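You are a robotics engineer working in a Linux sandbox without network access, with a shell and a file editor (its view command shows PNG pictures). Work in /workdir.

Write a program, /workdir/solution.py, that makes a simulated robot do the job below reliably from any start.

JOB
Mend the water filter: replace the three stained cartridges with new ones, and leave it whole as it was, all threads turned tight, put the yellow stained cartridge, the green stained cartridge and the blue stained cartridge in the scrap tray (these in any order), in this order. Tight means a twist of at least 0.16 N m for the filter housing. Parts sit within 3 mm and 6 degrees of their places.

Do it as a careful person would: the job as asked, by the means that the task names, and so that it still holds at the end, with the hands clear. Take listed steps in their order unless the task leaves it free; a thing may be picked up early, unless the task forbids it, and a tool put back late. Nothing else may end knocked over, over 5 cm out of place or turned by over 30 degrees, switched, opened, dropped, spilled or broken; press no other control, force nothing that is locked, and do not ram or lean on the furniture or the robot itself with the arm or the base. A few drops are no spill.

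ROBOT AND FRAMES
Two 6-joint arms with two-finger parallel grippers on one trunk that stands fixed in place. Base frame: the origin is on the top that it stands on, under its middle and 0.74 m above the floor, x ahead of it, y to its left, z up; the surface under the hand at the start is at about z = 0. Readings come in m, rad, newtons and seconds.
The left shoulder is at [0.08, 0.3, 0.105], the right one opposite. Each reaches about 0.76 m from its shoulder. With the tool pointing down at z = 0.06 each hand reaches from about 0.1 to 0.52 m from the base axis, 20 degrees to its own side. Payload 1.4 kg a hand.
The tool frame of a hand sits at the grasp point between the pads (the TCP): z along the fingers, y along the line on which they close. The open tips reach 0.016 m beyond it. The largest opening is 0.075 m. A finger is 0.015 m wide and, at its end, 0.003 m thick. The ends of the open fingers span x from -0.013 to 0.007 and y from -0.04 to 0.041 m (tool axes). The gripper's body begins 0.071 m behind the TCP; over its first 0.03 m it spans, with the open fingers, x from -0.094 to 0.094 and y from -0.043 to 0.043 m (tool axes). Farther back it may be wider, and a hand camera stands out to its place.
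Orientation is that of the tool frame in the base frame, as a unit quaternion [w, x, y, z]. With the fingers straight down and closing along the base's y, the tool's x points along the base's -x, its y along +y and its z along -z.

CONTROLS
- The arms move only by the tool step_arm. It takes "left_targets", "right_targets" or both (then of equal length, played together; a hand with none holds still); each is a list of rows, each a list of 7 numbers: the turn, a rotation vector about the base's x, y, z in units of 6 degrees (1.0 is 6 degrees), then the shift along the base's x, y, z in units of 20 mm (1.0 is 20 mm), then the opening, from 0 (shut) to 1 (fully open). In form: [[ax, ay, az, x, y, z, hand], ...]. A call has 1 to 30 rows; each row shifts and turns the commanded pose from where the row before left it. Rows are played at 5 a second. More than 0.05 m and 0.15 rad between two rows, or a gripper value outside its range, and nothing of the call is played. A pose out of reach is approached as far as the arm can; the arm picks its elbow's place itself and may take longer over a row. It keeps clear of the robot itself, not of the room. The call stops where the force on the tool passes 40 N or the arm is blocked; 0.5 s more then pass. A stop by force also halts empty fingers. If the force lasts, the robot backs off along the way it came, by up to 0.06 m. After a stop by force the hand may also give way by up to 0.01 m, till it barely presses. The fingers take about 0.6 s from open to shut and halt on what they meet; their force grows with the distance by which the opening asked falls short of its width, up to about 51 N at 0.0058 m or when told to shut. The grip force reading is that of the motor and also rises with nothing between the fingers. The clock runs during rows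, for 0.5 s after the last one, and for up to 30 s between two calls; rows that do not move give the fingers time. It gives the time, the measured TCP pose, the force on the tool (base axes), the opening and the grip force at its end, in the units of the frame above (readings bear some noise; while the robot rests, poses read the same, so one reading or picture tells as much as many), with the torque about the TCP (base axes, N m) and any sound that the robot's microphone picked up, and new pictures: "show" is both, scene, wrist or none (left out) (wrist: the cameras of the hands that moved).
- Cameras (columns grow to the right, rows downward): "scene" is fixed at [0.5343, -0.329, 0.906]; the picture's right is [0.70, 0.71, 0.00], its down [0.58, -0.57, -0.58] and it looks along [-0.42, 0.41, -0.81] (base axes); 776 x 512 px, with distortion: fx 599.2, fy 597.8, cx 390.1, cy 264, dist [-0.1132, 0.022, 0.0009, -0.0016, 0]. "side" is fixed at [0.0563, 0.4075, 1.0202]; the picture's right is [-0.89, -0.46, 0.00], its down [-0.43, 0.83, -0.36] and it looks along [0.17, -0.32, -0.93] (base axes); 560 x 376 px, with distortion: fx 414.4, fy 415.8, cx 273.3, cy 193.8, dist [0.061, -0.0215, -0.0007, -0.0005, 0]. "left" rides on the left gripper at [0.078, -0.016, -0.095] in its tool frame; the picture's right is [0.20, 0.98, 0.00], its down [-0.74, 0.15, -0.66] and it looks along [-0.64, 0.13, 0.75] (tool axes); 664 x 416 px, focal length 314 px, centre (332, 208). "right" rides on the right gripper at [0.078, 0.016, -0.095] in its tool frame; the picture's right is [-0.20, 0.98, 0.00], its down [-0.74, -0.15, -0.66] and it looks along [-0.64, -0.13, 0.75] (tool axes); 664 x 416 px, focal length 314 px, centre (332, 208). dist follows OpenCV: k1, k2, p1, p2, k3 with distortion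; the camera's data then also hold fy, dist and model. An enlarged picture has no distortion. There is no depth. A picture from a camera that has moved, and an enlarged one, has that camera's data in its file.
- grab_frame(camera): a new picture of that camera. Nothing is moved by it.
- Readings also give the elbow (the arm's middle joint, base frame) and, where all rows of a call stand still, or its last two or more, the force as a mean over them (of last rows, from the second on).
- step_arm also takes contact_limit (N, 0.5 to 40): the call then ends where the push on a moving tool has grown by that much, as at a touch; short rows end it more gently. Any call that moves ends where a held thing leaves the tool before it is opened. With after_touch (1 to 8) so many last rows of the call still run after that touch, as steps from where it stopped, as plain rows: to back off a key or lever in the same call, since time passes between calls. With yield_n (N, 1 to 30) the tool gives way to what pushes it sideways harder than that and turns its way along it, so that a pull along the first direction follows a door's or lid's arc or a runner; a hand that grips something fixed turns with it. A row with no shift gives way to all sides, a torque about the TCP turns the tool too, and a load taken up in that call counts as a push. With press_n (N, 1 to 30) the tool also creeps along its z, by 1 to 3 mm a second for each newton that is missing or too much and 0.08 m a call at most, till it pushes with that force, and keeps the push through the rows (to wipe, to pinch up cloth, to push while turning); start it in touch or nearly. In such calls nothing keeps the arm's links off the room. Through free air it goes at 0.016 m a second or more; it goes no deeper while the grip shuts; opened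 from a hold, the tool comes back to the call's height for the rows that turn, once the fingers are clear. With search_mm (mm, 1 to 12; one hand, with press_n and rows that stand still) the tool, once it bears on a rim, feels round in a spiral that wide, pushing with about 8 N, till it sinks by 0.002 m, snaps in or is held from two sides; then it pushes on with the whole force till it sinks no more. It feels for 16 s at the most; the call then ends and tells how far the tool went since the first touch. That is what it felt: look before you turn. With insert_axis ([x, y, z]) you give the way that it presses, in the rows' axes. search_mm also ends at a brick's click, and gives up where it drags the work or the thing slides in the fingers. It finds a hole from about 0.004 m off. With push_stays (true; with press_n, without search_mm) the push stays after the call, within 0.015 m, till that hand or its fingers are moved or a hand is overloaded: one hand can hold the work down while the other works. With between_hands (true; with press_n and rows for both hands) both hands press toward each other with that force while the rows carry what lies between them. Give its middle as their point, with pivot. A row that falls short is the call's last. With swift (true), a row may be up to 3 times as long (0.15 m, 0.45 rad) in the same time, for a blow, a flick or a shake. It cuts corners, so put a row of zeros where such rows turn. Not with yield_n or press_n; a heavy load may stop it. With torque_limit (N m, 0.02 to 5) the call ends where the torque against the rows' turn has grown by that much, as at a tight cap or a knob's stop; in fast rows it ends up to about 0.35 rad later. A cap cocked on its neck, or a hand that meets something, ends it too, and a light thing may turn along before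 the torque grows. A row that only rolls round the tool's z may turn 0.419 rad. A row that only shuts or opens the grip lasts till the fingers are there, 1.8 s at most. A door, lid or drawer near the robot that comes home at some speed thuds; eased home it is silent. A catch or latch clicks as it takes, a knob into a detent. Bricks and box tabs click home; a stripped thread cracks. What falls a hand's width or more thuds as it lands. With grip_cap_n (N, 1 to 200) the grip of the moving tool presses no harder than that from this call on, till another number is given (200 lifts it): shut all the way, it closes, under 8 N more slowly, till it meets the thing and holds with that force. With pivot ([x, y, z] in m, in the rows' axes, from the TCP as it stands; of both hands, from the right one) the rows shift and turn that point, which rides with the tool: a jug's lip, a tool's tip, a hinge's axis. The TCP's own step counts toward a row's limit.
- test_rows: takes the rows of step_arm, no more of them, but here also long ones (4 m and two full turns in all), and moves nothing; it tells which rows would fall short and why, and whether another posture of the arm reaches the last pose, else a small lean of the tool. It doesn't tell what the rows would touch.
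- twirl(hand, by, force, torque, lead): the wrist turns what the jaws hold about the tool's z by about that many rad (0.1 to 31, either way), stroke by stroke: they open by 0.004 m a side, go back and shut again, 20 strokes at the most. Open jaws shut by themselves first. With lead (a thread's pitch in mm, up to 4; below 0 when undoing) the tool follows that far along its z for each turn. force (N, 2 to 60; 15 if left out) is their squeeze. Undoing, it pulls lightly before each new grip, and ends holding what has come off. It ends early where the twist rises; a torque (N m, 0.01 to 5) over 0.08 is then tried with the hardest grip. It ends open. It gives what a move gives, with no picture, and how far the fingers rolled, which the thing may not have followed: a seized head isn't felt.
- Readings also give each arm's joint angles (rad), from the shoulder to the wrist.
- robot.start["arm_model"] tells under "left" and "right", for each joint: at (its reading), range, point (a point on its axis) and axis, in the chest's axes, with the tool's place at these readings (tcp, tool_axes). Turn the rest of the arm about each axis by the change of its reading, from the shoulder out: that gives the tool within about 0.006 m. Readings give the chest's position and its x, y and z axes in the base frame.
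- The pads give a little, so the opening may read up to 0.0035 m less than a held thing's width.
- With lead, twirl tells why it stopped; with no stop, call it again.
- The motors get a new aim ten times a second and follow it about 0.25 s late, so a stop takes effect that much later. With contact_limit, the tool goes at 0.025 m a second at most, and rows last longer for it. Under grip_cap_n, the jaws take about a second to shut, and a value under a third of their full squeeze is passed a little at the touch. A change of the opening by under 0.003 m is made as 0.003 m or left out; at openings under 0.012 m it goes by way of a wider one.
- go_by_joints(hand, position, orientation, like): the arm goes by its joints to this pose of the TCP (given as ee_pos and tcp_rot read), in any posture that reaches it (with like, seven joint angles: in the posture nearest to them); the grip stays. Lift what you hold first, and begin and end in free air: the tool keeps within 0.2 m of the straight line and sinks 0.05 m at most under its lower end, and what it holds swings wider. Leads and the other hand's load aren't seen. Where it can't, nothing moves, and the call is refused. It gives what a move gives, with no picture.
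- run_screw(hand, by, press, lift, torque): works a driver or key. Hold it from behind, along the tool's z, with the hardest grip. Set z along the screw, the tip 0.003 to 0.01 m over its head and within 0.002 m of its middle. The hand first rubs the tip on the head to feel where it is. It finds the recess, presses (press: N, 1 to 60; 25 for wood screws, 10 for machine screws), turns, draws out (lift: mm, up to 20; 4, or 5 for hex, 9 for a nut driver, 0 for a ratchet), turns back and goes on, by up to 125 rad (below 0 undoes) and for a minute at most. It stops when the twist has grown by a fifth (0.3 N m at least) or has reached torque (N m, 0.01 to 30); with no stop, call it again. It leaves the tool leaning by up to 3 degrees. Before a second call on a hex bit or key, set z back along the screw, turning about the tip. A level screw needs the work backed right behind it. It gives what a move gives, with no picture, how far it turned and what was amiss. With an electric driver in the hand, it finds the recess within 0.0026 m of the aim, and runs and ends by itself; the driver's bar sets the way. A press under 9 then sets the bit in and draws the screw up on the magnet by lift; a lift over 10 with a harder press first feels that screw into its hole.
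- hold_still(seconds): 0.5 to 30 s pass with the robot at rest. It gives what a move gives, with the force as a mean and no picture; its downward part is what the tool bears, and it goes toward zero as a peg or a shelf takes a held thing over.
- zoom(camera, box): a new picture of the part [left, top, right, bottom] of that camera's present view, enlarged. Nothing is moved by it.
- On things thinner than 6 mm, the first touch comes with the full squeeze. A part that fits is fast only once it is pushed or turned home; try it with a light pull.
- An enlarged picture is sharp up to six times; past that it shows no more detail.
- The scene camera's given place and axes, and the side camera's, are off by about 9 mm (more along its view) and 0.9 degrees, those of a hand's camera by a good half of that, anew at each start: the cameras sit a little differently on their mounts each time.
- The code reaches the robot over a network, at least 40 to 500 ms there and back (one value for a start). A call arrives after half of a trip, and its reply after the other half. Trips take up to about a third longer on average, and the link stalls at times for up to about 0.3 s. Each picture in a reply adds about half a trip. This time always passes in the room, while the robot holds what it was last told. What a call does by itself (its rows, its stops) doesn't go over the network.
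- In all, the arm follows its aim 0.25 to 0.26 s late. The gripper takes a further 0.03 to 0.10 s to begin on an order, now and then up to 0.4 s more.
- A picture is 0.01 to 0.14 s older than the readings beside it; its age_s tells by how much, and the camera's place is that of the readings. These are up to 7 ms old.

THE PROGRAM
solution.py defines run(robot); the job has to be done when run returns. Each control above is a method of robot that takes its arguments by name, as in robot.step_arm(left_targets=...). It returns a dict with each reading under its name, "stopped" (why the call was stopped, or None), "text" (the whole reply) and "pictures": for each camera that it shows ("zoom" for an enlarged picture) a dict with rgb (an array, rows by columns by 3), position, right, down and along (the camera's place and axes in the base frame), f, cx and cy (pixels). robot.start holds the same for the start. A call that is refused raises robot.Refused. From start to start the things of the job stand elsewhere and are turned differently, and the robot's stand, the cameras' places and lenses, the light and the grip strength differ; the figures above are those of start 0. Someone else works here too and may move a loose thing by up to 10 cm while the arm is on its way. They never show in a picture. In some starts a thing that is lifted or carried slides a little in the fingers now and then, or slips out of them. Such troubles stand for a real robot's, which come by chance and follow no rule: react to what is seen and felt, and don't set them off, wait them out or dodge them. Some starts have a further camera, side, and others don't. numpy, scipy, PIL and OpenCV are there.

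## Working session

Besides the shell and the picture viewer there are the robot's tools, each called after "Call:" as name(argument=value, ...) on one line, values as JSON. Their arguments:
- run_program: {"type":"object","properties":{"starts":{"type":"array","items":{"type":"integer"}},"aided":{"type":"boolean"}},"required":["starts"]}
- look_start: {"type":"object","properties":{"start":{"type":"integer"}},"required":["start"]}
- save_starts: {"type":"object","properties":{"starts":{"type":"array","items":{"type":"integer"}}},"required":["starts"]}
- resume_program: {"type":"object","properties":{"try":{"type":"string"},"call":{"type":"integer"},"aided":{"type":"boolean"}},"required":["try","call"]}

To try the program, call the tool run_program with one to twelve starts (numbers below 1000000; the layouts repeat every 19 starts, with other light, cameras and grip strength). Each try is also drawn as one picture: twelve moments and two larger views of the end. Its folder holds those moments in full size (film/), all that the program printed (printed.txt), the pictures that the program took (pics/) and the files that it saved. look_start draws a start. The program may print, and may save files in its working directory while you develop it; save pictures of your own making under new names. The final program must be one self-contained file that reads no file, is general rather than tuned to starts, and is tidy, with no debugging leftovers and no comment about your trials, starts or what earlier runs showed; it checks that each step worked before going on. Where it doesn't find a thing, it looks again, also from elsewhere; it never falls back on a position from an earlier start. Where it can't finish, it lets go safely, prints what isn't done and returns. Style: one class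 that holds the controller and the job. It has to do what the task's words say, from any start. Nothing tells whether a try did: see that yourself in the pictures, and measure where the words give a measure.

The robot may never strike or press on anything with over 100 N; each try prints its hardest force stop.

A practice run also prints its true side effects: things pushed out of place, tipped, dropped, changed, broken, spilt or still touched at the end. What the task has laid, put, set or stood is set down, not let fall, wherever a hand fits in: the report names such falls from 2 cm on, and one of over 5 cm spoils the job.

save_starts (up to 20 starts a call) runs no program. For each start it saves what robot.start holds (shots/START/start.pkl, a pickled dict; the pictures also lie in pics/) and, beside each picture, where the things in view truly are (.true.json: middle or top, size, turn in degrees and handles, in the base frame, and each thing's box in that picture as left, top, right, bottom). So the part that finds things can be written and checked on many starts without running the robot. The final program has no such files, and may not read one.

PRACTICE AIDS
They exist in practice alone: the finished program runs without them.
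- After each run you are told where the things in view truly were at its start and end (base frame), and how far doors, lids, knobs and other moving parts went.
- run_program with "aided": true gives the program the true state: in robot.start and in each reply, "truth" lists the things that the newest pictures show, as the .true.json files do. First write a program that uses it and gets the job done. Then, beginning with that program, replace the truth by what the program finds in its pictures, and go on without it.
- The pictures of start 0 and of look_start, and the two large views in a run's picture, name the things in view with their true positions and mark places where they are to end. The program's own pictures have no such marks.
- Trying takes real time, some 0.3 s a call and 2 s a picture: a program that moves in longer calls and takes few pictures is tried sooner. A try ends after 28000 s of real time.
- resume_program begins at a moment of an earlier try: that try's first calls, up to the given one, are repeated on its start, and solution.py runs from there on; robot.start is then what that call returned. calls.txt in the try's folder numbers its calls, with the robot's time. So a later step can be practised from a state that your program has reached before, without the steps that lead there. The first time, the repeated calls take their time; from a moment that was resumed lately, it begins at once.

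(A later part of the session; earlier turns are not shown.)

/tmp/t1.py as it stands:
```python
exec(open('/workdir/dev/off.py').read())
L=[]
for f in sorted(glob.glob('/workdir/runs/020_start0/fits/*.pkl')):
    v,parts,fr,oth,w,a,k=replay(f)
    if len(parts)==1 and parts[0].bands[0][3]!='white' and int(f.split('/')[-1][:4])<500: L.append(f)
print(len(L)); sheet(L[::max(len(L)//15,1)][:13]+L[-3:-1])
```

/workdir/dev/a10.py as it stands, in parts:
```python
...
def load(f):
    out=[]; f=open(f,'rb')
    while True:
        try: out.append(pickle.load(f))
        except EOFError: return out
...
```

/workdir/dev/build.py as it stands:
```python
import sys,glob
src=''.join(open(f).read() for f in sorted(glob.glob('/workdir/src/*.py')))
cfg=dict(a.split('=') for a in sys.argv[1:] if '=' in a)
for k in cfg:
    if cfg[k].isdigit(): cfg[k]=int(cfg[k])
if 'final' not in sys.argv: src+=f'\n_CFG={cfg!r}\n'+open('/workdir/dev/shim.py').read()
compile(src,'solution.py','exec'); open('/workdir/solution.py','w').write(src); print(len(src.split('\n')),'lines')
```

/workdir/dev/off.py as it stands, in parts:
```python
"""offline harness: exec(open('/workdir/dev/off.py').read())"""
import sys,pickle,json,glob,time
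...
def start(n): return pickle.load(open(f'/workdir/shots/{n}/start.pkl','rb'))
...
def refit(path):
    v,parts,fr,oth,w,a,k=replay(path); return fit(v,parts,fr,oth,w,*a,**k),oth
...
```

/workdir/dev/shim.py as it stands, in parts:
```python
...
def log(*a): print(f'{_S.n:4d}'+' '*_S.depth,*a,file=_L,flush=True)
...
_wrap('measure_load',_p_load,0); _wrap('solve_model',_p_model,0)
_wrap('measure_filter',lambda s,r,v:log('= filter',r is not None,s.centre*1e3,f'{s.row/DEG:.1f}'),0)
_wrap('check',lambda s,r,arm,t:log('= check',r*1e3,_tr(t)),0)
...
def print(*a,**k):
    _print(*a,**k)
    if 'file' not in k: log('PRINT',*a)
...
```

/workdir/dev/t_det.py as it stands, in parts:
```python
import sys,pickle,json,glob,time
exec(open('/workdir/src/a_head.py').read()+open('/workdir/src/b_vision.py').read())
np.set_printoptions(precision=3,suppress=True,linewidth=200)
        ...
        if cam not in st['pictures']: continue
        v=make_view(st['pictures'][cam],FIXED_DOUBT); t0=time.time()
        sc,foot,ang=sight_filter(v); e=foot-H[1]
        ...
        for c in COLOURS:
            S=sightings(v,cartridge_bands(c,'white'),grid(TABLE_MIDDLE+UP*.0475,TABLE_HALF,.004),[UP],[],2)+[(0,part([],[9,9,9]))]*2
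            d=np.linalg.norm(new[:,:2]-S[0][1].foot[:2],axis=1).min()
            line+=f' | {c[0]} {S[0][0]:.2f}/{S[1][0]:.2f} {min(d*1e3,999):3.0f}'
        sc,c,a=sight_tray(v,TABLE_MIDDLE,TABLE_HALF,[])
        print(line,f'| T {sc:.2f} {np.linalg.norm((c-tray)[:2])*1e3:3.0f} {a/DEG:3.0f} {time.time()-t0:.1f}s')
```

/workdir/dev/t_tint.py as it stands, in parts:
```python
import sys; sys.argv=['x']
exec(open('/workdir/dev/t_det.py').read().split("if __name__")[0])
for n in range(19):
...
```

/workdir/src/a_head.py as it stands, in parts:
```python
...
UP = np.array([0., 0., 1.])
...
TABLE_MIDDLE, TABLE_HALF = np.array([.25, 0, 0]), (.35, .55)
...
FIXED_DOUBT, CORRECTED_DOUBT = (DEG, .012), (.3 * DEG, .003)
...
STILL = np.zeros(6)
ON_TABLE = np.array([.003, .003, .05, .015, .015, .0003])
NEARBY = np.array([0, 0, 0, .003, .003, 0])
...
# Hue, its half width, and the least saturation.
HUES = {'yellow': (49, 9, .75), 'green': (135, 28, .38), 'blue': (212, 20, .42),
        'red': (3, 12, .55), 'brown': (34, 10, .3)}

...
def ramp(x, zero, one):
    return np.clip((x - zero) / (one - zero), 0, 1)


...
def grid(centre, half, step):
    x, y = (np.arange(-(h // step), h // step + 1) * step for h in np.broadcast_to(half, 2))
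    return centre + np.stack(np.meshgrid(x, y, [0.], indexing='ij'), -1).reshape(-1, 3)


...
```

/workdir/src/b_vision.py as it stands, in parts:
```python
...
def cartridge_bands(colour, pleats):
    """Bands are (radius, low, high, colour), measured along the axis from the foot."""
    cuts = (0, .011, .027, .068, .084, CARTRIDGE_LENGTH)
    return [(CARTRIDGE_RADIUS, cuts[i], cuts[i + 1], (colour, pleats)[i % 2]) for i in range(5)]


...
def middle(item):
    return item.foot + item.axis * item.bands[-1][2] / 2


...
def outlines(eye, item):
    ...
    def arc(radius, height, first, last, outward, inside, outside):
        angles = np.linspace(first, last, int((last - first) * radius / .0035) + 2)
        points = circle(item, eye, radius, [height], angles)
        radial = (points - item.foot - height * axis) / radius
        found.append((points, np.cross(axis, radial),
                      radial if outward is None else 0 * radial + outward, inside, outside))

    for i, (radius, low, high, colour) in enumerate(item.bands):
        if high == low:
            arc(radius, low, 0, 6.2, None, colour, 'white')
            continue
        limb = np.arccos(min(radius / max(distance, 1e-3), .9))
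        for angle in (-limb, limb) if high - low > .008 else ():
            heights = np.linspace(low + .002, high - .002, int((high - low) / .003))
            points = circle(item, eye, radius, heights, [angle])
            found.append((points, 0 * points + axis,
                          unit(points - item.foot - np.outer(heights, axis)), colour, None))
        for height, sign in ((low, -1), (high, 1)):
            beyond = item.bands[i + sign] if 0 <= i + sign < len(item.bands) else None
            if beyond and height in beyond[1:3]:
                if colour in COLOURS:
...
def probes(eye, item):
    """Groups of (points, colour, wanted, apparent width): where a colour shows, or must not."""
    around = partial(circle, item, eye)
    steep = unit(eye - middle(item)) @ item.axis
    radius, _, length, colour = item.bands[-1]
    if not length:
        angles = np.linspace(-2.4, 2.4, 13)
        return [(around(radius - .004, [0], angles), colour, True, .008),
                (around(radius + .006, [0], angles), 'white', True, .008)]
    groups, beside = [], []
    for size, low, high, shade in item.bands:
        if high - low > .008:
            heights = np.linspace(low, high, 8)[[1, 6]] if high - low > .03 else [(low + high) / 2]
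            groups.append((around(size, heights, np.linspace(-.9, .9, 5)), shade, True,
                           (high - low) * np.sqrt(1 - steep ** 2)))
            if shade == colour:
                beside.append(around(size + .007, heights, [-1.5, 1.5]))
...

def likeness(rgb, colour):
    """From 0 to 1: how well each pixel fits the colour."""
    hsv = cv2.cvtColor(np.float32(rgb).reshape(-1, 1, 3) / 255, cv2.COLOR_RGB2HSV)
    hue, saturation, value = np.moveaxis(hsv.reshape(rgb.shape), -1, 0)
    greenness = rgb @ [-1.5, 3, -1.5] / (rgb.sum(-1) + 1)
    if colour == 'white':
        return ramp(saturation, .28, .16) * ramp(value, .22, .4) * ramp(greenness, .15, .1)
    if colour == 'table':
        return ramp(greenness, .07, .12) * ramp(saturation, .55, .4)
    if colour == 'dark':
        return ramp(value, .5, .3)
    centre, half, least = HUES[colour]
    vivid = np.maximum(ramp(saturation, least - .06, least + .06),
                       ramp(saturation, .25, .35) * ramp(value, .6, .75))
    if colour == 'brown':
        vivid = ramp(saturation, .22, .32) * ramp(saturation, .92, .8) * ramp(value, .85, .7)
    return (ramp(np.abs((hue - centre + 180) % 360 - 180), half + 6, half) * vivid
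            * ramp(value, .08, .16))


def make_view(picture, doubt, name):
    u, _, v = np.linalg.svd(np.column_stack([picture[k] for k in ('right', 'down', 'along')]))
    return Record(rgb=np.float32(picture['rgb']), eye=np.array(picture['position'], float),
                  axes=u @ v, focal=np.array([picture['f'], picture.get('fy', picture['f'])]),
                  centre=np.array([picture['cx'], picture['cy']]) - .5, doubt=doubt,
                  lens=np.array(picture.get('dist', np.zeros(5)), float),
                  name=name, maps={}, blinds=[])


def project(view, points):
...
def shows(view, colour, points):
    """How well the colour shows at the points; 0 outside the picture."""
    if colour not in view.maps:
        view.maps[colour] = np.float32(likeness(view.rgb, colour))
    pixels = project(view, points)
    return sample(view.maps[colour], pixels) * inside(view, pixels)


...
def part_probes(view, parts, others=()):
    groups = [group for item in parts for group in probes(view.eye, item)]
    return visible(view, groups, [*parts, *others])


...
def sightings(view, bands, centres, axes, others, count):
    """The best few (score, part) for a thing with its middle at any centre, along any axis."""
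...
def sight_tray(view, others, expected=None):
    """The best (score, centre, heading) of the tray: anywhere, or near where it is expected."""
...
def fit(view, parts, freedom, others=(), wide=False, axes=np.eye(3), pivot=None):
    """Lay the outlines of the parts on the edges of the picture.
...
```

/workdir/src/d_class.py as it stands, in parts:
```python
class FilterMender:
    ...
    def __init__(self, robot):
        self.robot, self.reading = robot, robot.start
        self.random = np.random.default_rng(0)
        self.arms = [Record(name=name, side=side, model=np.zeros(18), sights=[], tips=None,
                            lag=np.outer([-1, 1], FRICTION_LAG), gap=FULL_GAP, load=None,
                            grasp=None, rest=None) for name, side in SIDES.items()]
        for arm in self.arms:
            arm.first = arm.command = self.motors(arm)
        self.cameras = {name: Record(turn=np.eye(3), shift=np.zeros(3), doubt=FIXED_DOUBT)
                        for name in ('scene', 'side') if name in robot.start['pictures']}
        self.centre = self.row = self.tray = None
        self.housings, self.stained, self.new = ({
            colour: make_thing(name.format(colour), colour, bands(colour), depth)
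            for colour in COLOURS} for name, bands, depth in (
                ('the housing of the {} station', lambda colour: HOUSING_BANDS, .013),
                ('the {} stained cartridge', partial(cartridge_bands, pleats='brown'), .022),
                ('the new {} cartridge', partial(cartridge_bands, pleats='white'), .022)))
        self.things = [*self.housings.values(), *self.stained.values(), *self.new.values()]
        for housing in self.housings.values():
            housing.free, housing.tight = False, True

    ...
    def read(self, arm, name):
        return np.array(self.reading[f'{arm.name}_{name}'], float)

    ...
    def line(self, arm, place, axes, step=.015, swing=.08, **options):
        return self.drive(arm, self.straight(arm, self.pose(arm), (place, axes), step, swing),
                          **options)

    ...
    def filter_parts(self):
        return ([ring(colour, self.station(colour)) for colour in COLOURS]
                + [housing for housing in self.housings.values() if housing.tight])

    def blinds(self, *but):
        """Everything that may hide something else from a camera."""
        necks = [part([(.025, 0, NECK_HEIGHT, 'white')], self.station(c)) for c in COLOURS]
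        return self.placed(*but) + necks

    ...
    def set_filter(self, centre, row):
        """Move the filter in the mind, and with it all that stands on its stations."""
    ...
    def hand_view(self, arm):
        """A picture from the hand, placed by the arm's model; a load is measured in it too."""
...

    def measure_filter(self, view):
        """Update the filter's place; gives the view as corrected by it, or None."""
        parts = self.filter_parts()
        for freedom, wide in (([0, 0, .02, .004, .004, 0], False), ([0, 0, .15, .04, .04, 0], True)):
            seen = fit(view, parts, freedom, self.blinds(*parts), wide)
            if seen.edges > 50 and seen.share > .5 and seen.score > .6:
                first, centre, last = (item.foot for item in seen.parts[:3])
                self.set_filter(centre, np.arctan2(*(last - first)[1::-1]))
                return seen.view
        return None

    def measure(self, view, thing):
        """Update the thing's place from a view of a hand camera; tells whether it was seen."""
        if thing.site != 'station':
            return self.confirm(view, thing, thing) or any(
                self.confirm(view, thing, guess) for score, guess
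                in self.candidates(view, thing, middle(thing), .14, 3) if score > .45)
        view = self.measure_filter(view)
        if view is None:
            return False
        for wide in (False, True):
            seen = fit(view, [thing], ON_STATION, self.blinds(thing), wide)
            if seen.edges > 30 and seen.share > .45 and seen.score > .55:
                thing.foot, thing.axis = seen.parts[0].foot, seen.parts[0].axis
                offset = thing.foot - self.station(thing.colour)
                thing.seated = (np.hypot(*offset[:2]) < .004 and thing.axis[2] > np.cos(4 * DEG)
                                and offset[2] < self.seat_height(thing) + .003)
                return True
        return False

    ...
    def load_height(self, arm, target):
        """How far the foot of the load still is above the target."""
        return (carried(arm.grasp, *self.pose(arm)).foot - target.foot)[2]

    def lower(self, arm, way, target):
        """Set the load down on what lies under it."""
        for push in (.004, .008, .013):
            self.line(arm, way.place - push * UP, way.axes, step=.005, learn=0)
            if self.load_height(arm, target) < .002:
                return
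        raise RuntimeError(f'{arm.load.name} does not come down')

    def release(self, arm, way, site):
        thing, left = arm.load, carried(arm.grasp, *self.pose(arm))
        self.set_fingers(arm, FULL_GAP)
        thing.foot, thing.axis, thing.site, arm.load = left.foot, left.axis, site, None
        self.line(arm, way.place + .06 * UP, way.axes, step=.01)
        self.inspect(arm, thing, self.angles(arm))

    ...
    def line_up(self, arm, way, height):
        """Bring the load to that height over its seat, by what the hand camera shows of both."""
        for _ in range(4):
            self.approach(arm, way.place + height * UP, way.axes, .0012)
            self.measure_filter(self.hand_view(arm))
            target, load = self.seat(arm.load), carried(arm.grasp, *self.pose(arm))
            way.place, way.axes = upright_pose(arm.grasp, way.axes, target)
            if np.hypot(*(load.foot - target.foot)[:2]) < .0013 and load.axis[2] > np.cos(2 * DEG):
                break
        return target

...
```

View /tmp/m.png

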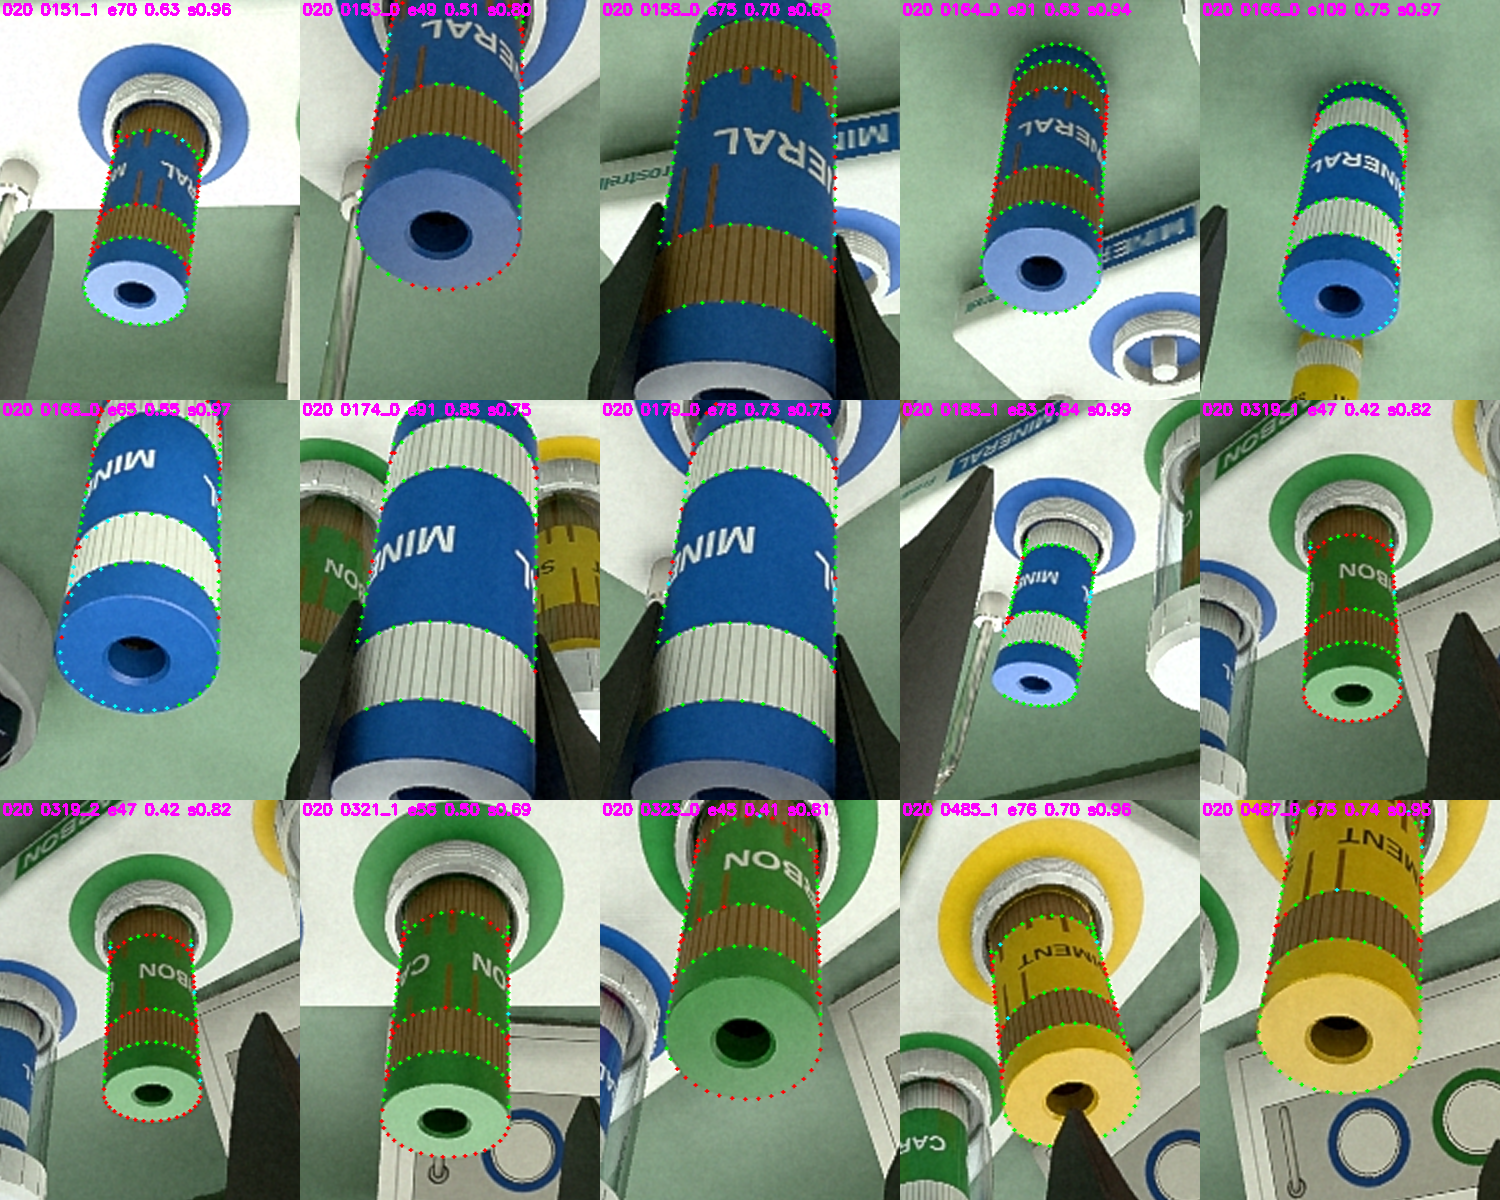

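```bash
cd /workdir && python - <<'E'
p='/workdir/src/b_vision.py'; s=open(p).read()
a=s[s.index("def likeness("):s.index("def make_view")]
b='''def likeness(rgb, colour):
    """From 0 to 1: how well each pixel fits the colour. The table is a pale green."""
    hsv = cv2.cvtColor(np.float32(rgb).reshape(-1, 1, 3) / 255, cv2.COLOR_RGB2HSV)
    hue, saturation, value = np.moveaxis(hsv.reshape(rgb.shape), -1, 0)
    greenness = rgb @ [-1.5, 3, -1.5] / (rgb.sum(-1) + 1)
    if colour == 'white':
        return ramp(saturation, .28, .16) * ramp(value, .22, .4) * ramp(greenness, .15, .1)
    if colour == 'table':
        return ramp(greenness, .07, .12) * ramp(greenness, .45, .32)
    if colour == 'dark':
        return ramp(value, .5, .3)
    centre, half, least = HUES[colour]
    vivid = np.maximum(ramp(saturation, least - .06, least + .06),
                       ramp(saturation, .22, .32) * ramp(value, .6, .75))
    if colour == 'green':
        vivid = np.maximum(vivid * ramp(greenness, .22, .3), ramp(greenness, .32, .42))
    if colour == 'brown':
        vivid = ramp(saturation, .22, .32) * ramp(saturation, .92, .8) * ramp(value, .85, .7)
    return (ramp(np.abs((hue - centre + 180) % 360 - 180), half + 6, half) * vivid
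            * ramp(value, .08, .16))


'''
s=s.replace(a,b)
s=s.replace("for angle in (-limb, limb) if high - low > .008 else ():","for angle in (-limb, limb) if high - low > .008 and colour == item.bands[0][3] else ():")
open(p,'w').write(s)
p='/workdir/src/a_head.py'; s=open(p).read()
s=s.replace("'green': (135, 28, .38)","'green': (125, 38, .38)").replace("'brown': (34, 10, .3)","'brown': (36, 14, .3)").replace("'blue': (212, 20, .42)","'blue': (212, 20, .38)"); open(p,'w').write(s)
E
cat >> /tmp/t1.py <<'E'
for f in L:
    r,_=refit(f); print(f[-10:-4],r.edges,f'{r.share:.2f} {r.score:.2f}',end=' | ')
E
python /tmp/t1.py
```

```text
26
0151_1 65 0.71 0.99 | 0153_0 47 0.59 0.83 | 0158_0 70 0.72 0.69 | 0164_0 88 0.70 0.99 | 0166_0 99 0.79 0.97 | 0168_0 59 0.60 0.97 | 0174_0 83 0.86 0.75 | 0179_0 73 0.75 0.75 | 0185_1 70 0.85 0.99 | 0319_1 61 0.67 0.91 | 0319_2 62 0.68 0.91 | 0321_1 50 0.55 0.80 | 0323_0 53 0.60 0.90 | 0328_0 81 0.81 0.94 | 0335_0 99 0.79 0.95 | 0339_0 81 0.65 0.91 | 0341_0 51 0.61 0.83 | 0346_0 72 0.74 0.71 | 0352_0 72 0.74 0.70 | 0354_0 70 0.72 0.70 | 0360_1 72 0.79 0.96 | 0483_1 74 0.87 0.98 | 0483_2 75 0.88 0.98 | 0485_1 66 0.76 0.96 | 0487_0 65 0.80 0.95 | 0492_0 85 0.86 0.99 | 
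```

View /tmp/m.png

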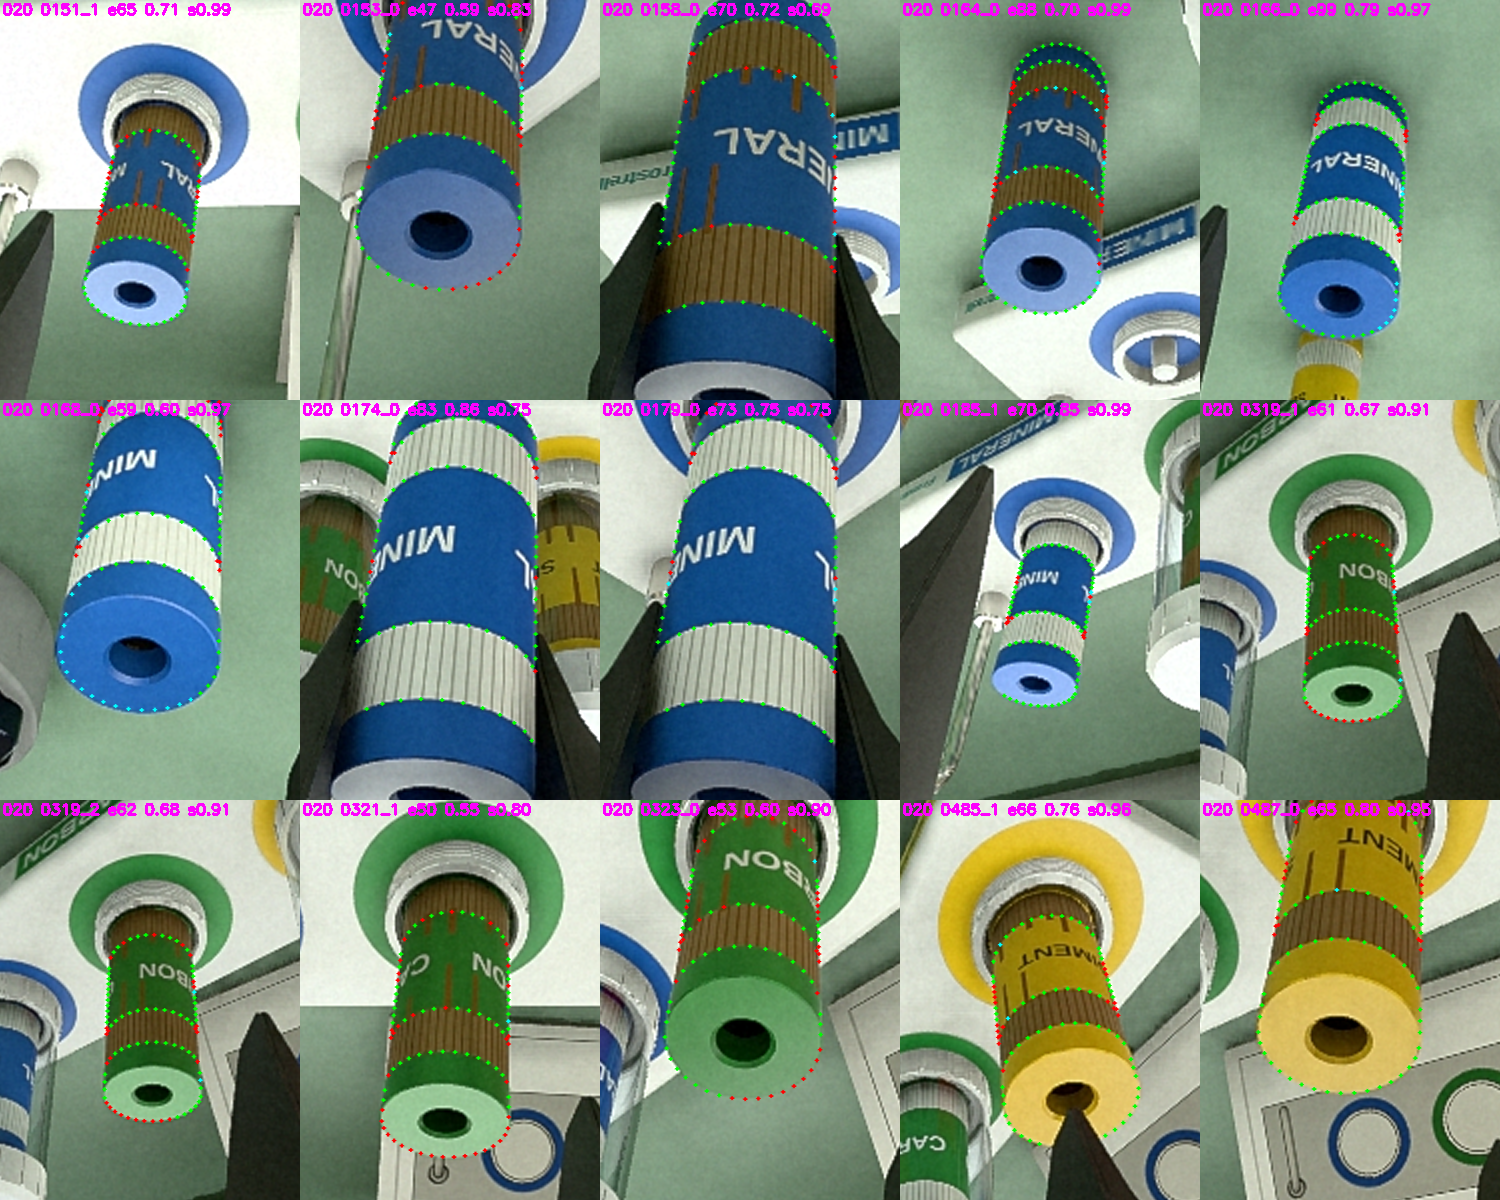

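```bash
cd /workdir && cat > dev/ed.py <<'E'
"""edit helper: from ed import *"""
class F:
    def __init__(s,p): s.p='/workdir/'+p; s.s=open(s.p).read()
    def rep(s,a,b):
        assert s.s.count(a)==1,(s.s.count(a),a); s.s=s.s.replace(a,b); return s
    def between(s,a,b,new):
        assert s.s.count(a)==1,(s.s.count(a),a); i=s.s.index(a); j=s.s.index(b,i); s.s=s.s[:i]+new+s.s[j:]; return s
    def save(s): open(s.p,'w').write(s.s)
E
cd dev && python - <<'E'
from ed import *
f=F('src/d_class.py')
f.between('    def lower(self','    def release(','''    def lower(self, arm, way, target):
        """Let the load down until it sinks no more."""
        height = np.inf
        for push in (.002, .006, .01, .014):
            self.line(arm, way.place - push * UP, way.axes, step=.005, learn=0)
            before, height = height, self.load_height(arm, target)
            if before - height < .0015:
                break
        if height > .007:
            raise RuntimeError(f'{arm.load.name} does not come down')

''')
f.rep("thing.foot, thing.axis, thing.site, arm.load = left.foot, left.axis, site, None","thing.foot, thing.axis, thing.site, arm.load = left.foot, UP, site, None")
f.between('    def measure_filter(self','    def measure(self','''    def measure_filter(self, view, close=False):
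        """Update the filter's place; gives the view as corrected by it, or None.

        From close by, only the rings are trusted.
        """
        parts = self.filter_parts()[:3 if close else None]
        for wide in (False,) if close else (False, True):
            seen = fit(view, parts, FILTER_SHIFTS[wide], self.blinds(*parts), wide)
            if seen.edges > (20 if close else 50) and seen.share > .5 and (close or seen.score > .6):
                first, centre, last = (item.foot for item in seen.parts[:3])
                self.set_filter(centre, np.arctan2(*(last - first)[1::-1]))
                return seen.view
        return None

''')
f.rep("self.measure_filter(self.hand_view(arm))","self.measure_filter(self.hand_view(arm), close=True)")
f.save()
f=F('src/a_head.py')
f.rep("ON_TABLE = np.array([.003, .003, .05, .015, .015, .0003])","FILTER_SHIFTS = np.array([[0, 0, .015, .004, .004, 0], [0, 0, .15, .04, .04, 0]])\nON_TABLE = np.array([.003, .003, .05, .015, .015, .0015])")
f.save()
F('src/d_class.py').rep("FILTER_SHIFTS[wide]","FILTER_SHIFTS[int(wide)]").save()
F('dev/shim.py').rep("lambda s,r,v:log('= filter'","lambda s,r,v,**k:log('= filter'").save()
F('dev/t_det.py').rep("make_view(st['pictures'][cam],FIXED_DOUBT)","make_view(st['pictures'][cam],FIXED_DOUBT,cam)").rep("sight_tray(v,TABLE_MIDDLE,TABLE_HALF,[])","sight_tray(v,[])").rep("open('/workdir/src/b_vision.py').read())","open('/workdir/src/b_vision.py').read()+open('/workdir/src/c_room.py').read())").save()
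E
cd .. && python dev/t_det.py
```

```text
 0 scene F 0.91  11  90 | b 0.95/0.52  14 | g 0.52/0.39 249 | y 0.65/0.47  16 | T 0.85  21   0 1.8s
 0 side  F 0.40   9  88 | b 0.80/0.44   8 | g 0.87/0.47  10 | y 0.51/0.29  10 | T 0.89   8   0 1.2s
 1 scene F 0.87  16  88 | b 0.79/0.40  16 | g 0.58/0.44  17 | y 0.59/0.41  17 | T 0.86  20   3 1.5s
 1 side  F 0.67  35  66 | b 0.56/0.53  41 | g 0.77/0.63  36 | y 0.44/0.42 176 | T 0.99  20   0 2.0s
 2 scene F 0.37  67  88 | b 0.88/0.30  54 | g 0.78/0.44  68 | y 0.44/0.36  56 | T 0.84  85   0 1.3s
 2 side  F 0.70  32  90 | b 0.76/0.48  64 | g 0.98/0.45  33 | y 0.78/0.55  59 | T 1.00  21   0 1.6s
 3 scene F 0.93  21  90 | b 0.98/0.56  20 | g 0.53/0.44 140 | y 0.89/0.52  15 | T 1.00  24  -3 1.2s
 3 side  F 0.93   9  90 | b 0.96/0.41   8 | g 0.96/0.46   8 | y 1.00/0.48  11 | T 0.95   7   3 1.0s
 4 scene F 0.37  52  88 | b 0.95/0.44  52 | g 0.62/0.47  48 | y 0.42/0.41  47 | T 0.98  55   3 1.2s
 4 side  F 0.88  14  90 | b 0.98/0.44  11 | g 0.84/0.66  11 | y 0.97/0.48  11 | T 0.97  13   0 1.6s
 5 scene F 0.94  20  90 | b 0.88/0.57  13 | g 0.81/0.58  14 | y 0.82/0.59  17 | T 0.94  16   0 1.1s
 5 side  F 0.91  12  90 | b 0.79/0.46   7 | g 0.73/0.40  10 | y 0.50/0.47 264 | T 0.92   5   0 0.9s
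 6 scene F 0.88  21  90 | b 0.96/0.56  17 | g 0.98/0.66  15 | y 0.95/0.57  16 | T 1.00  17   0 1.4s
 6 side  F 0.72  19  90 | b 0.62/0.50  24 | g 0.52/0.40 167 | y 0.91/0.61  21 | T 1.00  16   0 1.4s
 7 scene F 0.70  12  88 | b 0.95/0.52   9 | g 0.99/0.57   9 | y 0.61/0.44   6 | T 0.72  41  45 1.5s
 7 side  F 0.70  19  88 | b 0.82/0.41  14 | g 0.63/0.51  15 | y 0.49/0.39  16 | T 0.61  22  75 1.4s
 8 scene F 0.96  11  90 | b 0.75/0.61  14 | g 0.66/0.58   9 | y 0.55/0.54 265 | T 1.00  18   0 1.2s
 8 side  F 0.93  16  90 | b 0.82/0.39  14 | g 0.79/0.39  17 | y 0.80/0.58  14 | T 0.99  15   0 0.9s
 9 scene F 0.78  60  88 | b 0.63/0.48 133 | g 0.73/0.67 217 | y 0.60/0.57 191 | T 0.95 110  -3 1.5s
 9 side  F 0.89   8  90 | b 0.90/0.43   4 | g 0.95/0.44   7 | y 0.93/0.56   5 | T 0.85   6  -6 0.9s
10 scene F 0.87  13  90 | b 0.99/0.53  12 | g 0.97/0.52  14 | y 0.82/0.38  16 | T 0.76  23 168 1.1s
10 side  F 0.91   4  90 | b 0.80/0.52   4 | g 0.76/0.56   6 | y 0.54/0.49   5 | T 1.00   6   0 1.2s
11 scene F 0.89  21  90 | b 0.96/0.49  18 | g 0.87/0.44  20 | y 0.69/0.38  18 | T 0.85  30   3 1.0s
11 side  F 0.92  16  90 | b 0.96/0.55  14 | g 0.68/0.58  14 | y 0.52/0.43  12 | T 0.78  17   3 1.1s
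12 scene F 0.95   9  88 | b 0.92/0.56  11 | g 0.93/0.55  10 | y 0.62/0.51  11 | T 1.00  19   0 2.2s
12 side  F 0.74   7  88 | b 0.90/0.42  12 | g 0.60/0.51  13 | y 0.56/0.53  13 | T 1.00  15   0 1.8s
13 scene F 0.88   5  88 | b 0.98/0.49   5 | g 0.68/0.61 237 | y 0.93/0.60   4 | T 1.00  10   0 1.6s
13 side  F 0.93   4  90 | b 0.98/0.42   2 | g 0.75/0.35   7 | y 0.59/0.40   7 | T 0.97   8  -3 0.8s
14 scene F 0.92  11  46 | b 0.80/0.49   9 | g 0.78/0.53  10 | y 0.63/0.56   9 | T 0.91  18 135 1.0s
14 side  F 0.91   2  44 | b 0.75/0.42   6 | g 0.84/0.56   4 | y 0.56/0.52   0 | T 0.83  10 135 1.1s
15 scene F 0.93  17  90 | b 0.94/0.54  11 | g 0.78/0.54   7 | y 0.60/0.52  11 | T 1.00  22   0 1.4s
15 side  F 0.88  11  90 | b 0.91/0.60   5 | g 0.95/0.61   3 | y 0.56/0.54 345 | T 0.85   4   0 1.6s
16 scene F 0.93  19  88 | b 0.97/0.59  21 | g 0.89/0.59  26 | y 0.53/0.38 245 | T 1.00  20  -3 1.2s
16 side  F 0.38  22  88 | b 0.90/0.45  28 | g 0.77/0.49  29 | y 0.50/0.26  26 | T 0.93  27   0 1.2s
17 scene F 0.84   8  90 | b 0.86/0.51   5 | g 0.52/0.51  89 | y 0.80/0.45   7 | T 0.82  20  -3 1.2s
17 side  F 0.78  25  90 | b 0.63/0.47  48 | g 0.48/0.40 162 | y 0.91/0.54  21 | T 1.00  23   0 2.5s
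18 scene F 0.97   7  90 | b 0.99/0.60   9 | g 0.83/0.56   9 | y 0.83/0.47  11 | T 0.96  11   0 1.9s
18 side  F 0.91   5  90 | b 0.88/0.43   2 | g 0.69/0.40   5 | y 0.62/0.44   4 | T 0.63  10   0 1.2s
```

```bash
cd /workdir/dev && python - <<'E'
from ed import *
f=F('src/b_vision.py')
f.rep("ramp(saturation, .22, .32) * ramp(value, .6, .75))","ramp(saturation, .22, .32) * ramp(saturation + 2 * value, 1.5, 1.7))")
f.save()
E
cd .. && python dev/t_det.py | awk '{print $1,$2,$4,$14,$15,$16,$17,$18}' | paste - - - ; python /tmp/t1.py
```

```text
0 scene 0.91 249 | y 0.74/0.51 16	0 side 0.40 10 | y 0.54/0.30 10	1 scene 0.87 17 | y 0.67/0.45 19
1 side 0.68 36 | y 0.46/0.43 176	2 scene 0.38 68 | y 0.49/0.40 56	2 side 0.72 33 | y 0.80/0.55 53
3 scene 0.94 140 | y 0.91/0.52 15	3 side 0.93 8 | y 1.00/0.48 11	4 scene 0.38 48 | y 0.45/0.45 49
4 side 0.89 11 | y 0.97/0.48 11	5 scene 0.95 14 | y 0.86/0.61 17	5 side 0.92 10 | y 0.59/0.53 11
6 scene 0.89 15 | y 0.96/0.60 16	6 side 0.73 167 | y 0.92/0.62 24	7 scene 0.72 9 | y 0.71/0.47 6
7 side 0.73 15 | y 0.54/0.42 16	8 scene 0.97 9 | y 0.57/0.57 7	8 side 0.93 17 | y 0.85/0.59 14
9 scene 0.79 217 | y 0.61/0.60 191	9 side 0.90 7 | y 0.99/0.58 5	10 scene 0.87 14 | y 0.86/0.44 16
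10 side 0.91 6 | y 0.61/0.51 9	11 scene 0.90 20 | y 0.78/0.38 18	11 side 0.92 14 | y 0.61/0.48 12
12 scene 0.97 10 | y 0.63/0.53 11	12 side 0.75 13 | y 0.58/0.57 13	13 scene 0.88 237 | y 0.94/0.61 4
13 side 0.93 7 | y 0.67/0.41 3	14 scene 0.93 10 | y 0.74/0.56 9	14 side 0.91 4 | y 0.67/0.52 6
15 scene 0.95 7 | y 0.62/0.55 11	15 side 0.89 3 | y 0.58/0.54 345	16 scene 0.93 26 | y 0.55/0.41 245
16 side 0.77 29 | y 0.53/0.37 26	17 scene 0.85 89 | y 0.82/0.46 7	17 side 0.79 162 | y 0.93/0.56 27
18 scene 0.97 9 | y 0.86/0.49 11	18 side 0.92 5 | y 0.68/0.46 4	
26
0151_1 65 0.71 0.99 | 0153_0 57 0.72 0.85 | 0158_0 70 0.72 0.69 | 0164_0 88 0.70 0.99 | 0166_0 101 0.81 0.97 | 0168_0 60 0.61 0.97 | 0174_0 83 0.86 0.75 | 0179_0 74 0.76 0.75 | 0185_1 72 0.88 0.99 | 0319_1 61 0.67 0.91 | 0319_2 61 0.67 0.91 | 0321_1 50 0.55 0.80 | 0323_0 53 0.60 0.90 | 0328_0 80 0.80 0.94 | 0335_0 99 0.79 0.95 | 0339_0 81 0.65 0.91 | 0341_0 51 0.61 0.84 | 0346_0 72 0.74 0.71 | 0352_0 72 0.74 0.70 | 0354_0 70 0.72 0.70 | 0360_1 72 0.79 0.96 | 0483_1 78 0.92 0.98 | 0483_2 77 0.91 0.98 | 0485_1 69 0.79 0.95 | 0487_0 66 0.81 0.95 | 0492_0 88 0.89 0.99 | 
```

```bash
cd /workdir && cat > /tmp/t2.py <<'E'
exec(open('/workdir/dev/off.py').read())
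ims=[]
for n,cam in((12,'scene'),(14,'side'),(15,'scene'),(8,'scene'),(11,'side'),(7,'side')):
    v=make_view(start(n)['pictures'][cam],FIXED_DOUBT,cam)
    sc,it=sightings(v,cartridge_bands('yellow','white'),grid(TABLE_MIDDLE+UP*.0475,TABLE_HALF,.004),[UP],[],2)[0]
    print(n,cam,round(sc,2),[(c[0],int(w),round(float(shows(v,c,p).mean()),2),round(float(k),1)) for p,c,w,k in part_probes(v,[it])])
    c=project(v,middle(it)).astype(int); cut=lambda i:cv2.resize(i[max(c[1]-30,0):max(c[1]-30,0)+60,max(c[0]-20,0):max(c[0]-20,0)+40],(200,300),interpolation=cv2.INTER_NEAREST)
    ims.append(np.vstack([cut(cv2.cvtColor(np.uint8(v.rgb),cv2.COLOR_RGB2BGR))]+[cut(cv2.cvtColor(np.uint8(255*likeness(v.rgb,k)),cv2.COLOR_GRAY2BGR)) for k in('yellow','white')]))
cv2.imwrite('/tmp/m.png',np.hstack(ims))
E
python /tmp/t2.py
```

```text
12 scene 0.63 [('y', 1, 0.47, 0.9), ('w', 1, 0.03, 1.0), ('y', 1, 0.85, 1.0), ('w', 1, 0.38, 1.0), ('y', 1, 0.77, 0.9), ('d', 1, 1.0, 1.0), ('y', 1, 1.0, 1.0), ('y', 0, 0.0, 1.0), ('y', 0, 0.0, 1.0)]
14 side 0.67 [('y', 1, 0.0, 0.1), ('w', 1, 0.0, 0.3), ('y', 1, 0.71, 1.0), ('w', 1, 0.0, 0.3), ('y', 1, 0.94, 0.1), ('d', 1, 1.0, 0.7), ('y', 1, 1.0, 1.0), ('y', 0, 0.0, 0.8), ('y', 0, 0.0, 0.7)]
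15 scene 0.62 [('y', 1, 0.17, 0.6), ('w', 1, 0.12, 1.0), ('y', 1, 0.74, 1.0), ('w', 1, 0.47, 1.0), ('y', 1, 0.82, 0.6), ('d', 1, 0.98, 0.7), ('y', 1, 1.0, 1.0), ('y', 0, 0.0, 1.0), ('y', 0, 0.0, 0.7)]
8 scene 0.57 [('y', 1, 0.16, 0.2), ('w', 1, 0.0, 0.4), ('y', 1, 0.52, 1.0), ('w', 1, 0.0, 0.4), ('y', 1, 0.93, 0.2), ('d', 1, 0.7, 1.0), ('y', 1, 0.98, 1.0), ('y', 0, 0.0, 1.0), ('y', 0, 0.0, 1.0)]
11 side 0.61 [('y', 1, 0.0, 0.2), ('w', 1, 0.0, 0.4), ('y', 1, 0.78, 1.0), ('w', 1, 0.12, 0.4), ('y', 1, 0.95, 0.2), ('d', 1, 0.89, 0.5), ('y', 1, 1.0, 1.0), ('y', 0, 0.0, 0.6), ('y', 0, 0.0, 0.5)]
7 side 0.54 [('y', 1, 0.0, 0.3), ('w', 1, 0.02, 0.6), ('y', 1, 0.88, 1.0), ('w', 1, 0.18, 0.6), ('y', 1, 1.0, 0.3), ('d', 1, 0.49, 0.5), ('y', 1, 1.0, 1.0), ('y', 0, 0.0, 0.7), ('y', 0, 0.0, 0.5)]
```

View /tmp/m.png

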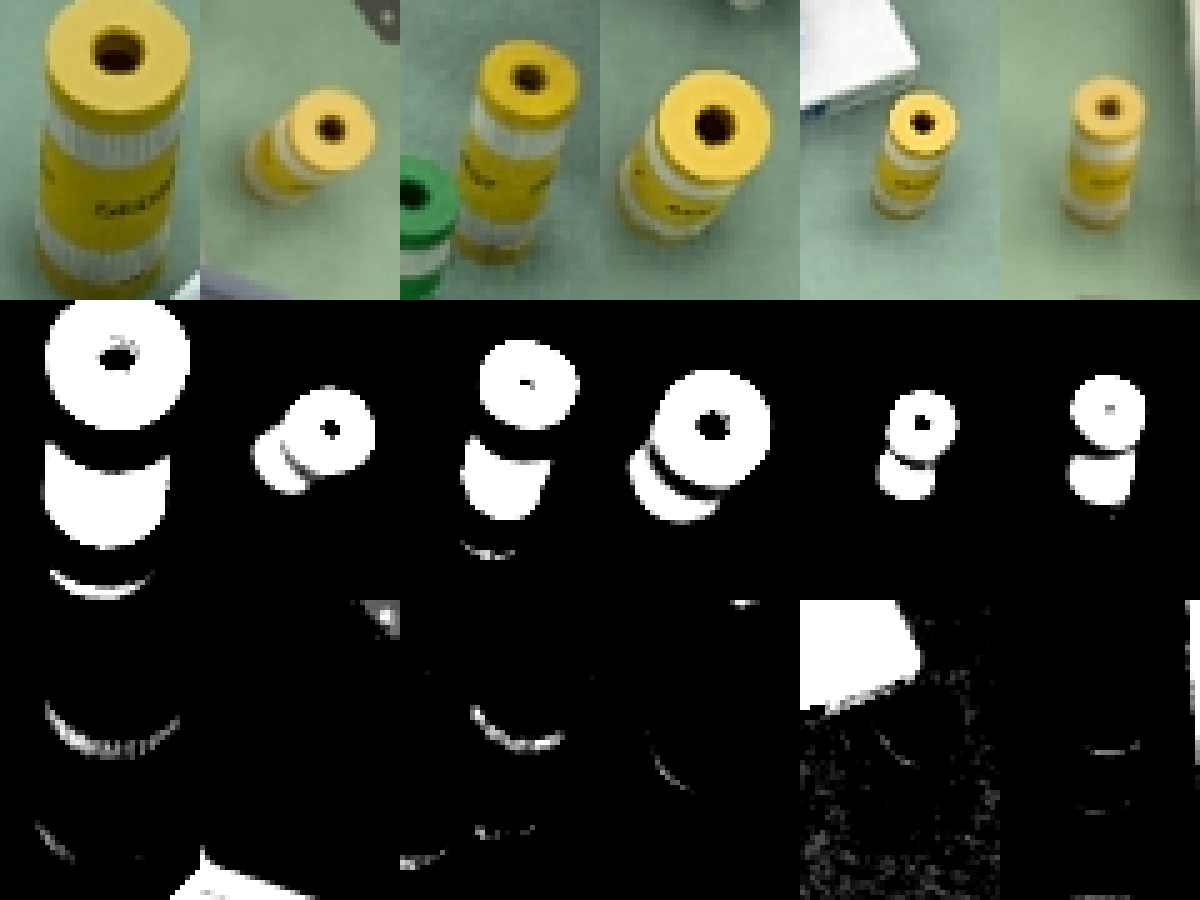

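```bash
cd /workdir/dev && python - <<'E'
from ed import *
f=F('src/b_vision.py')
f.rep("""    if colour == 'table':
""","""    if colour == 'pale':
        return ramp(saturation, .38, .24) * ramp(value, .22, .36)
    if colour == 'table':
""")
f.rep("ramp(value, .22, .4) * ramp(greenness, .15, .1)","ramp(value, .22, .4) * ramp(greenness, .17, .11)")
f.rep("""            arc(radius, low, 0, 6.2, None, colour, 'white')""","""            arc(radius, low, 0, 6.2, None, colour, 'pale')""")
f.rep("""(around(radius + .006, [0], angles), 'white', True, .008)""","""(around(radius + .006, [0], angles), 'pale', True, .008)""")
f.save()
F('src/d_class.py').rep("pleats='white'","pleats='pale'").save()
F('dev/t_det.py').rep("cartridge_bands(c,'white')","cartridge_bands(c,'pale')").save()
E
cd .. && python dev/t_det.py | awk '{print $1,$2,$4,$9,$10,$13,$14,$17,$18}' | paste - - ; python dev/build.py
```

```text
0 scene 0.91 0.95/0.53 14 0.56/0.40 249 0.88/0.52 16	0 side 0.40 0.80/0.45 8 0.98/0.59 10 0.73/0.34 6
1 scene 0.87 0.82/0.41 16 0.78/0.47 17 0.86/0.46 19	1 side 0.70 0.71/0.57 46 0.80/0.63 36 0.55/0.52 176
2 scene 0.38 0.89/0.43 54 0.96/0.55 68 0.64/0.45 56	2 side 0.73 0.76/0.52 64 1.00/0.63 36 0.83/0.60 53
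3 scene 0.96 0.98/0.61 20 0.55/0.45 140 0.95/0.53 15	3 side 0.94 0.96/0.41 8 0.96/0.48 8 1.00/0.51 11
4 scene 0.38 0.96/0.58 52 0.95/0.50 48 0.61/0.47 45	4 side 0.90 0.98/0.61 11 0.89/0.86 88 1.00/0.58 11
5 scene 0.96 0.90/0.58 13 0.97/0.60 18 0.93/0.63 17	5 side 0.92 0.81/0.46 7 0.91/0.41 10 0.78/0.54 11
6 scene 0.89 0.99/0.62 17 1.00/0.68 15 0.98/0.61 16	6 side 0.74 0.65/0.55 19 0.53/0.46 167 0.98/0.62 21
7 scene 0.72 0.95/0.55 9 1.00/0.63 9 0.84/0.48 6	7 side 0.74 0.82/0.42 14 0.89/0.53 11 0.75/0.45 17
8 scene 0.98 0.79/0.62 14 0.87/0.62 9 0.63/0.58 7	8 side 0.94 0.84/0.39 14 0.87/0.39 17 0.86/0.61 14
9 scene 0.80 0.65/0.52 133 0.88/0.73 50 0.63/0.61 194	9 side 0.91 0.90/0.43 4 0.95/0.45 7 0.99/0.61 5
10 scene 0.87 0.99/0.57 12 1.00/0.65 14 0.90/0.48 16	10 side 0.93 0.83/0.54 4 0.94/0.59 6 0.76/0.53 9
11 scene 0.90 0.97/0.50 18 0.97/0.59 23 0.82/0.42 18	11 side 0.92 0.97/0.56 14 0.93/0.60 14 0.79/0.49 12
12 scene 0.98 0.99/0.61 11 0.99/0.63 10 0.89/0.54 11	12 side 0.77 0.91/0.58 12 0.97/0.68 13 0.65/0.61 13
13 scene 0.88 0.98/0.63 5 0.68/0.61 237 0.97/0.61 4	13 side 0.93 0.98/0.43 2 0.85/0.35 7 0.82/0.41 3
14 scene 0.93 0.80/0.49 9 0.82/0.54 10 0.81/0.57 9	14 side 0.91 0.79/0.42 6 0.92/0.57 4 0.79/0.53 6
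15 scene 0.96 0.99/0.66 11 1.00/0.68 7 0.84/0.56 7	15 side 0.89 0.96/0.64 8 1.00/0.66 3 0.65/0.60 6
16 scene 0.94 0.97/0.59 21 1.00/0.66 26 0.56/0.42 245	16 side 0.77 0.91/0.60 28 0.97/0.69 29 0.71/0.41 26
17 scene 0.85 0.93/0.52 5 0.54/0.52 174 0.91/0.48 7	17 side 0.80 0.64/0.53 48 0.54/0.48 174 0.96/0.63 27
18 scene 0.97 0.99/0.60 9 0.87/0.58 5 0.91/0.50 11	18 side 0.92 0.91/0.44 2 0.92/0.40 5 0.84/0.46 4
1734 lines
```

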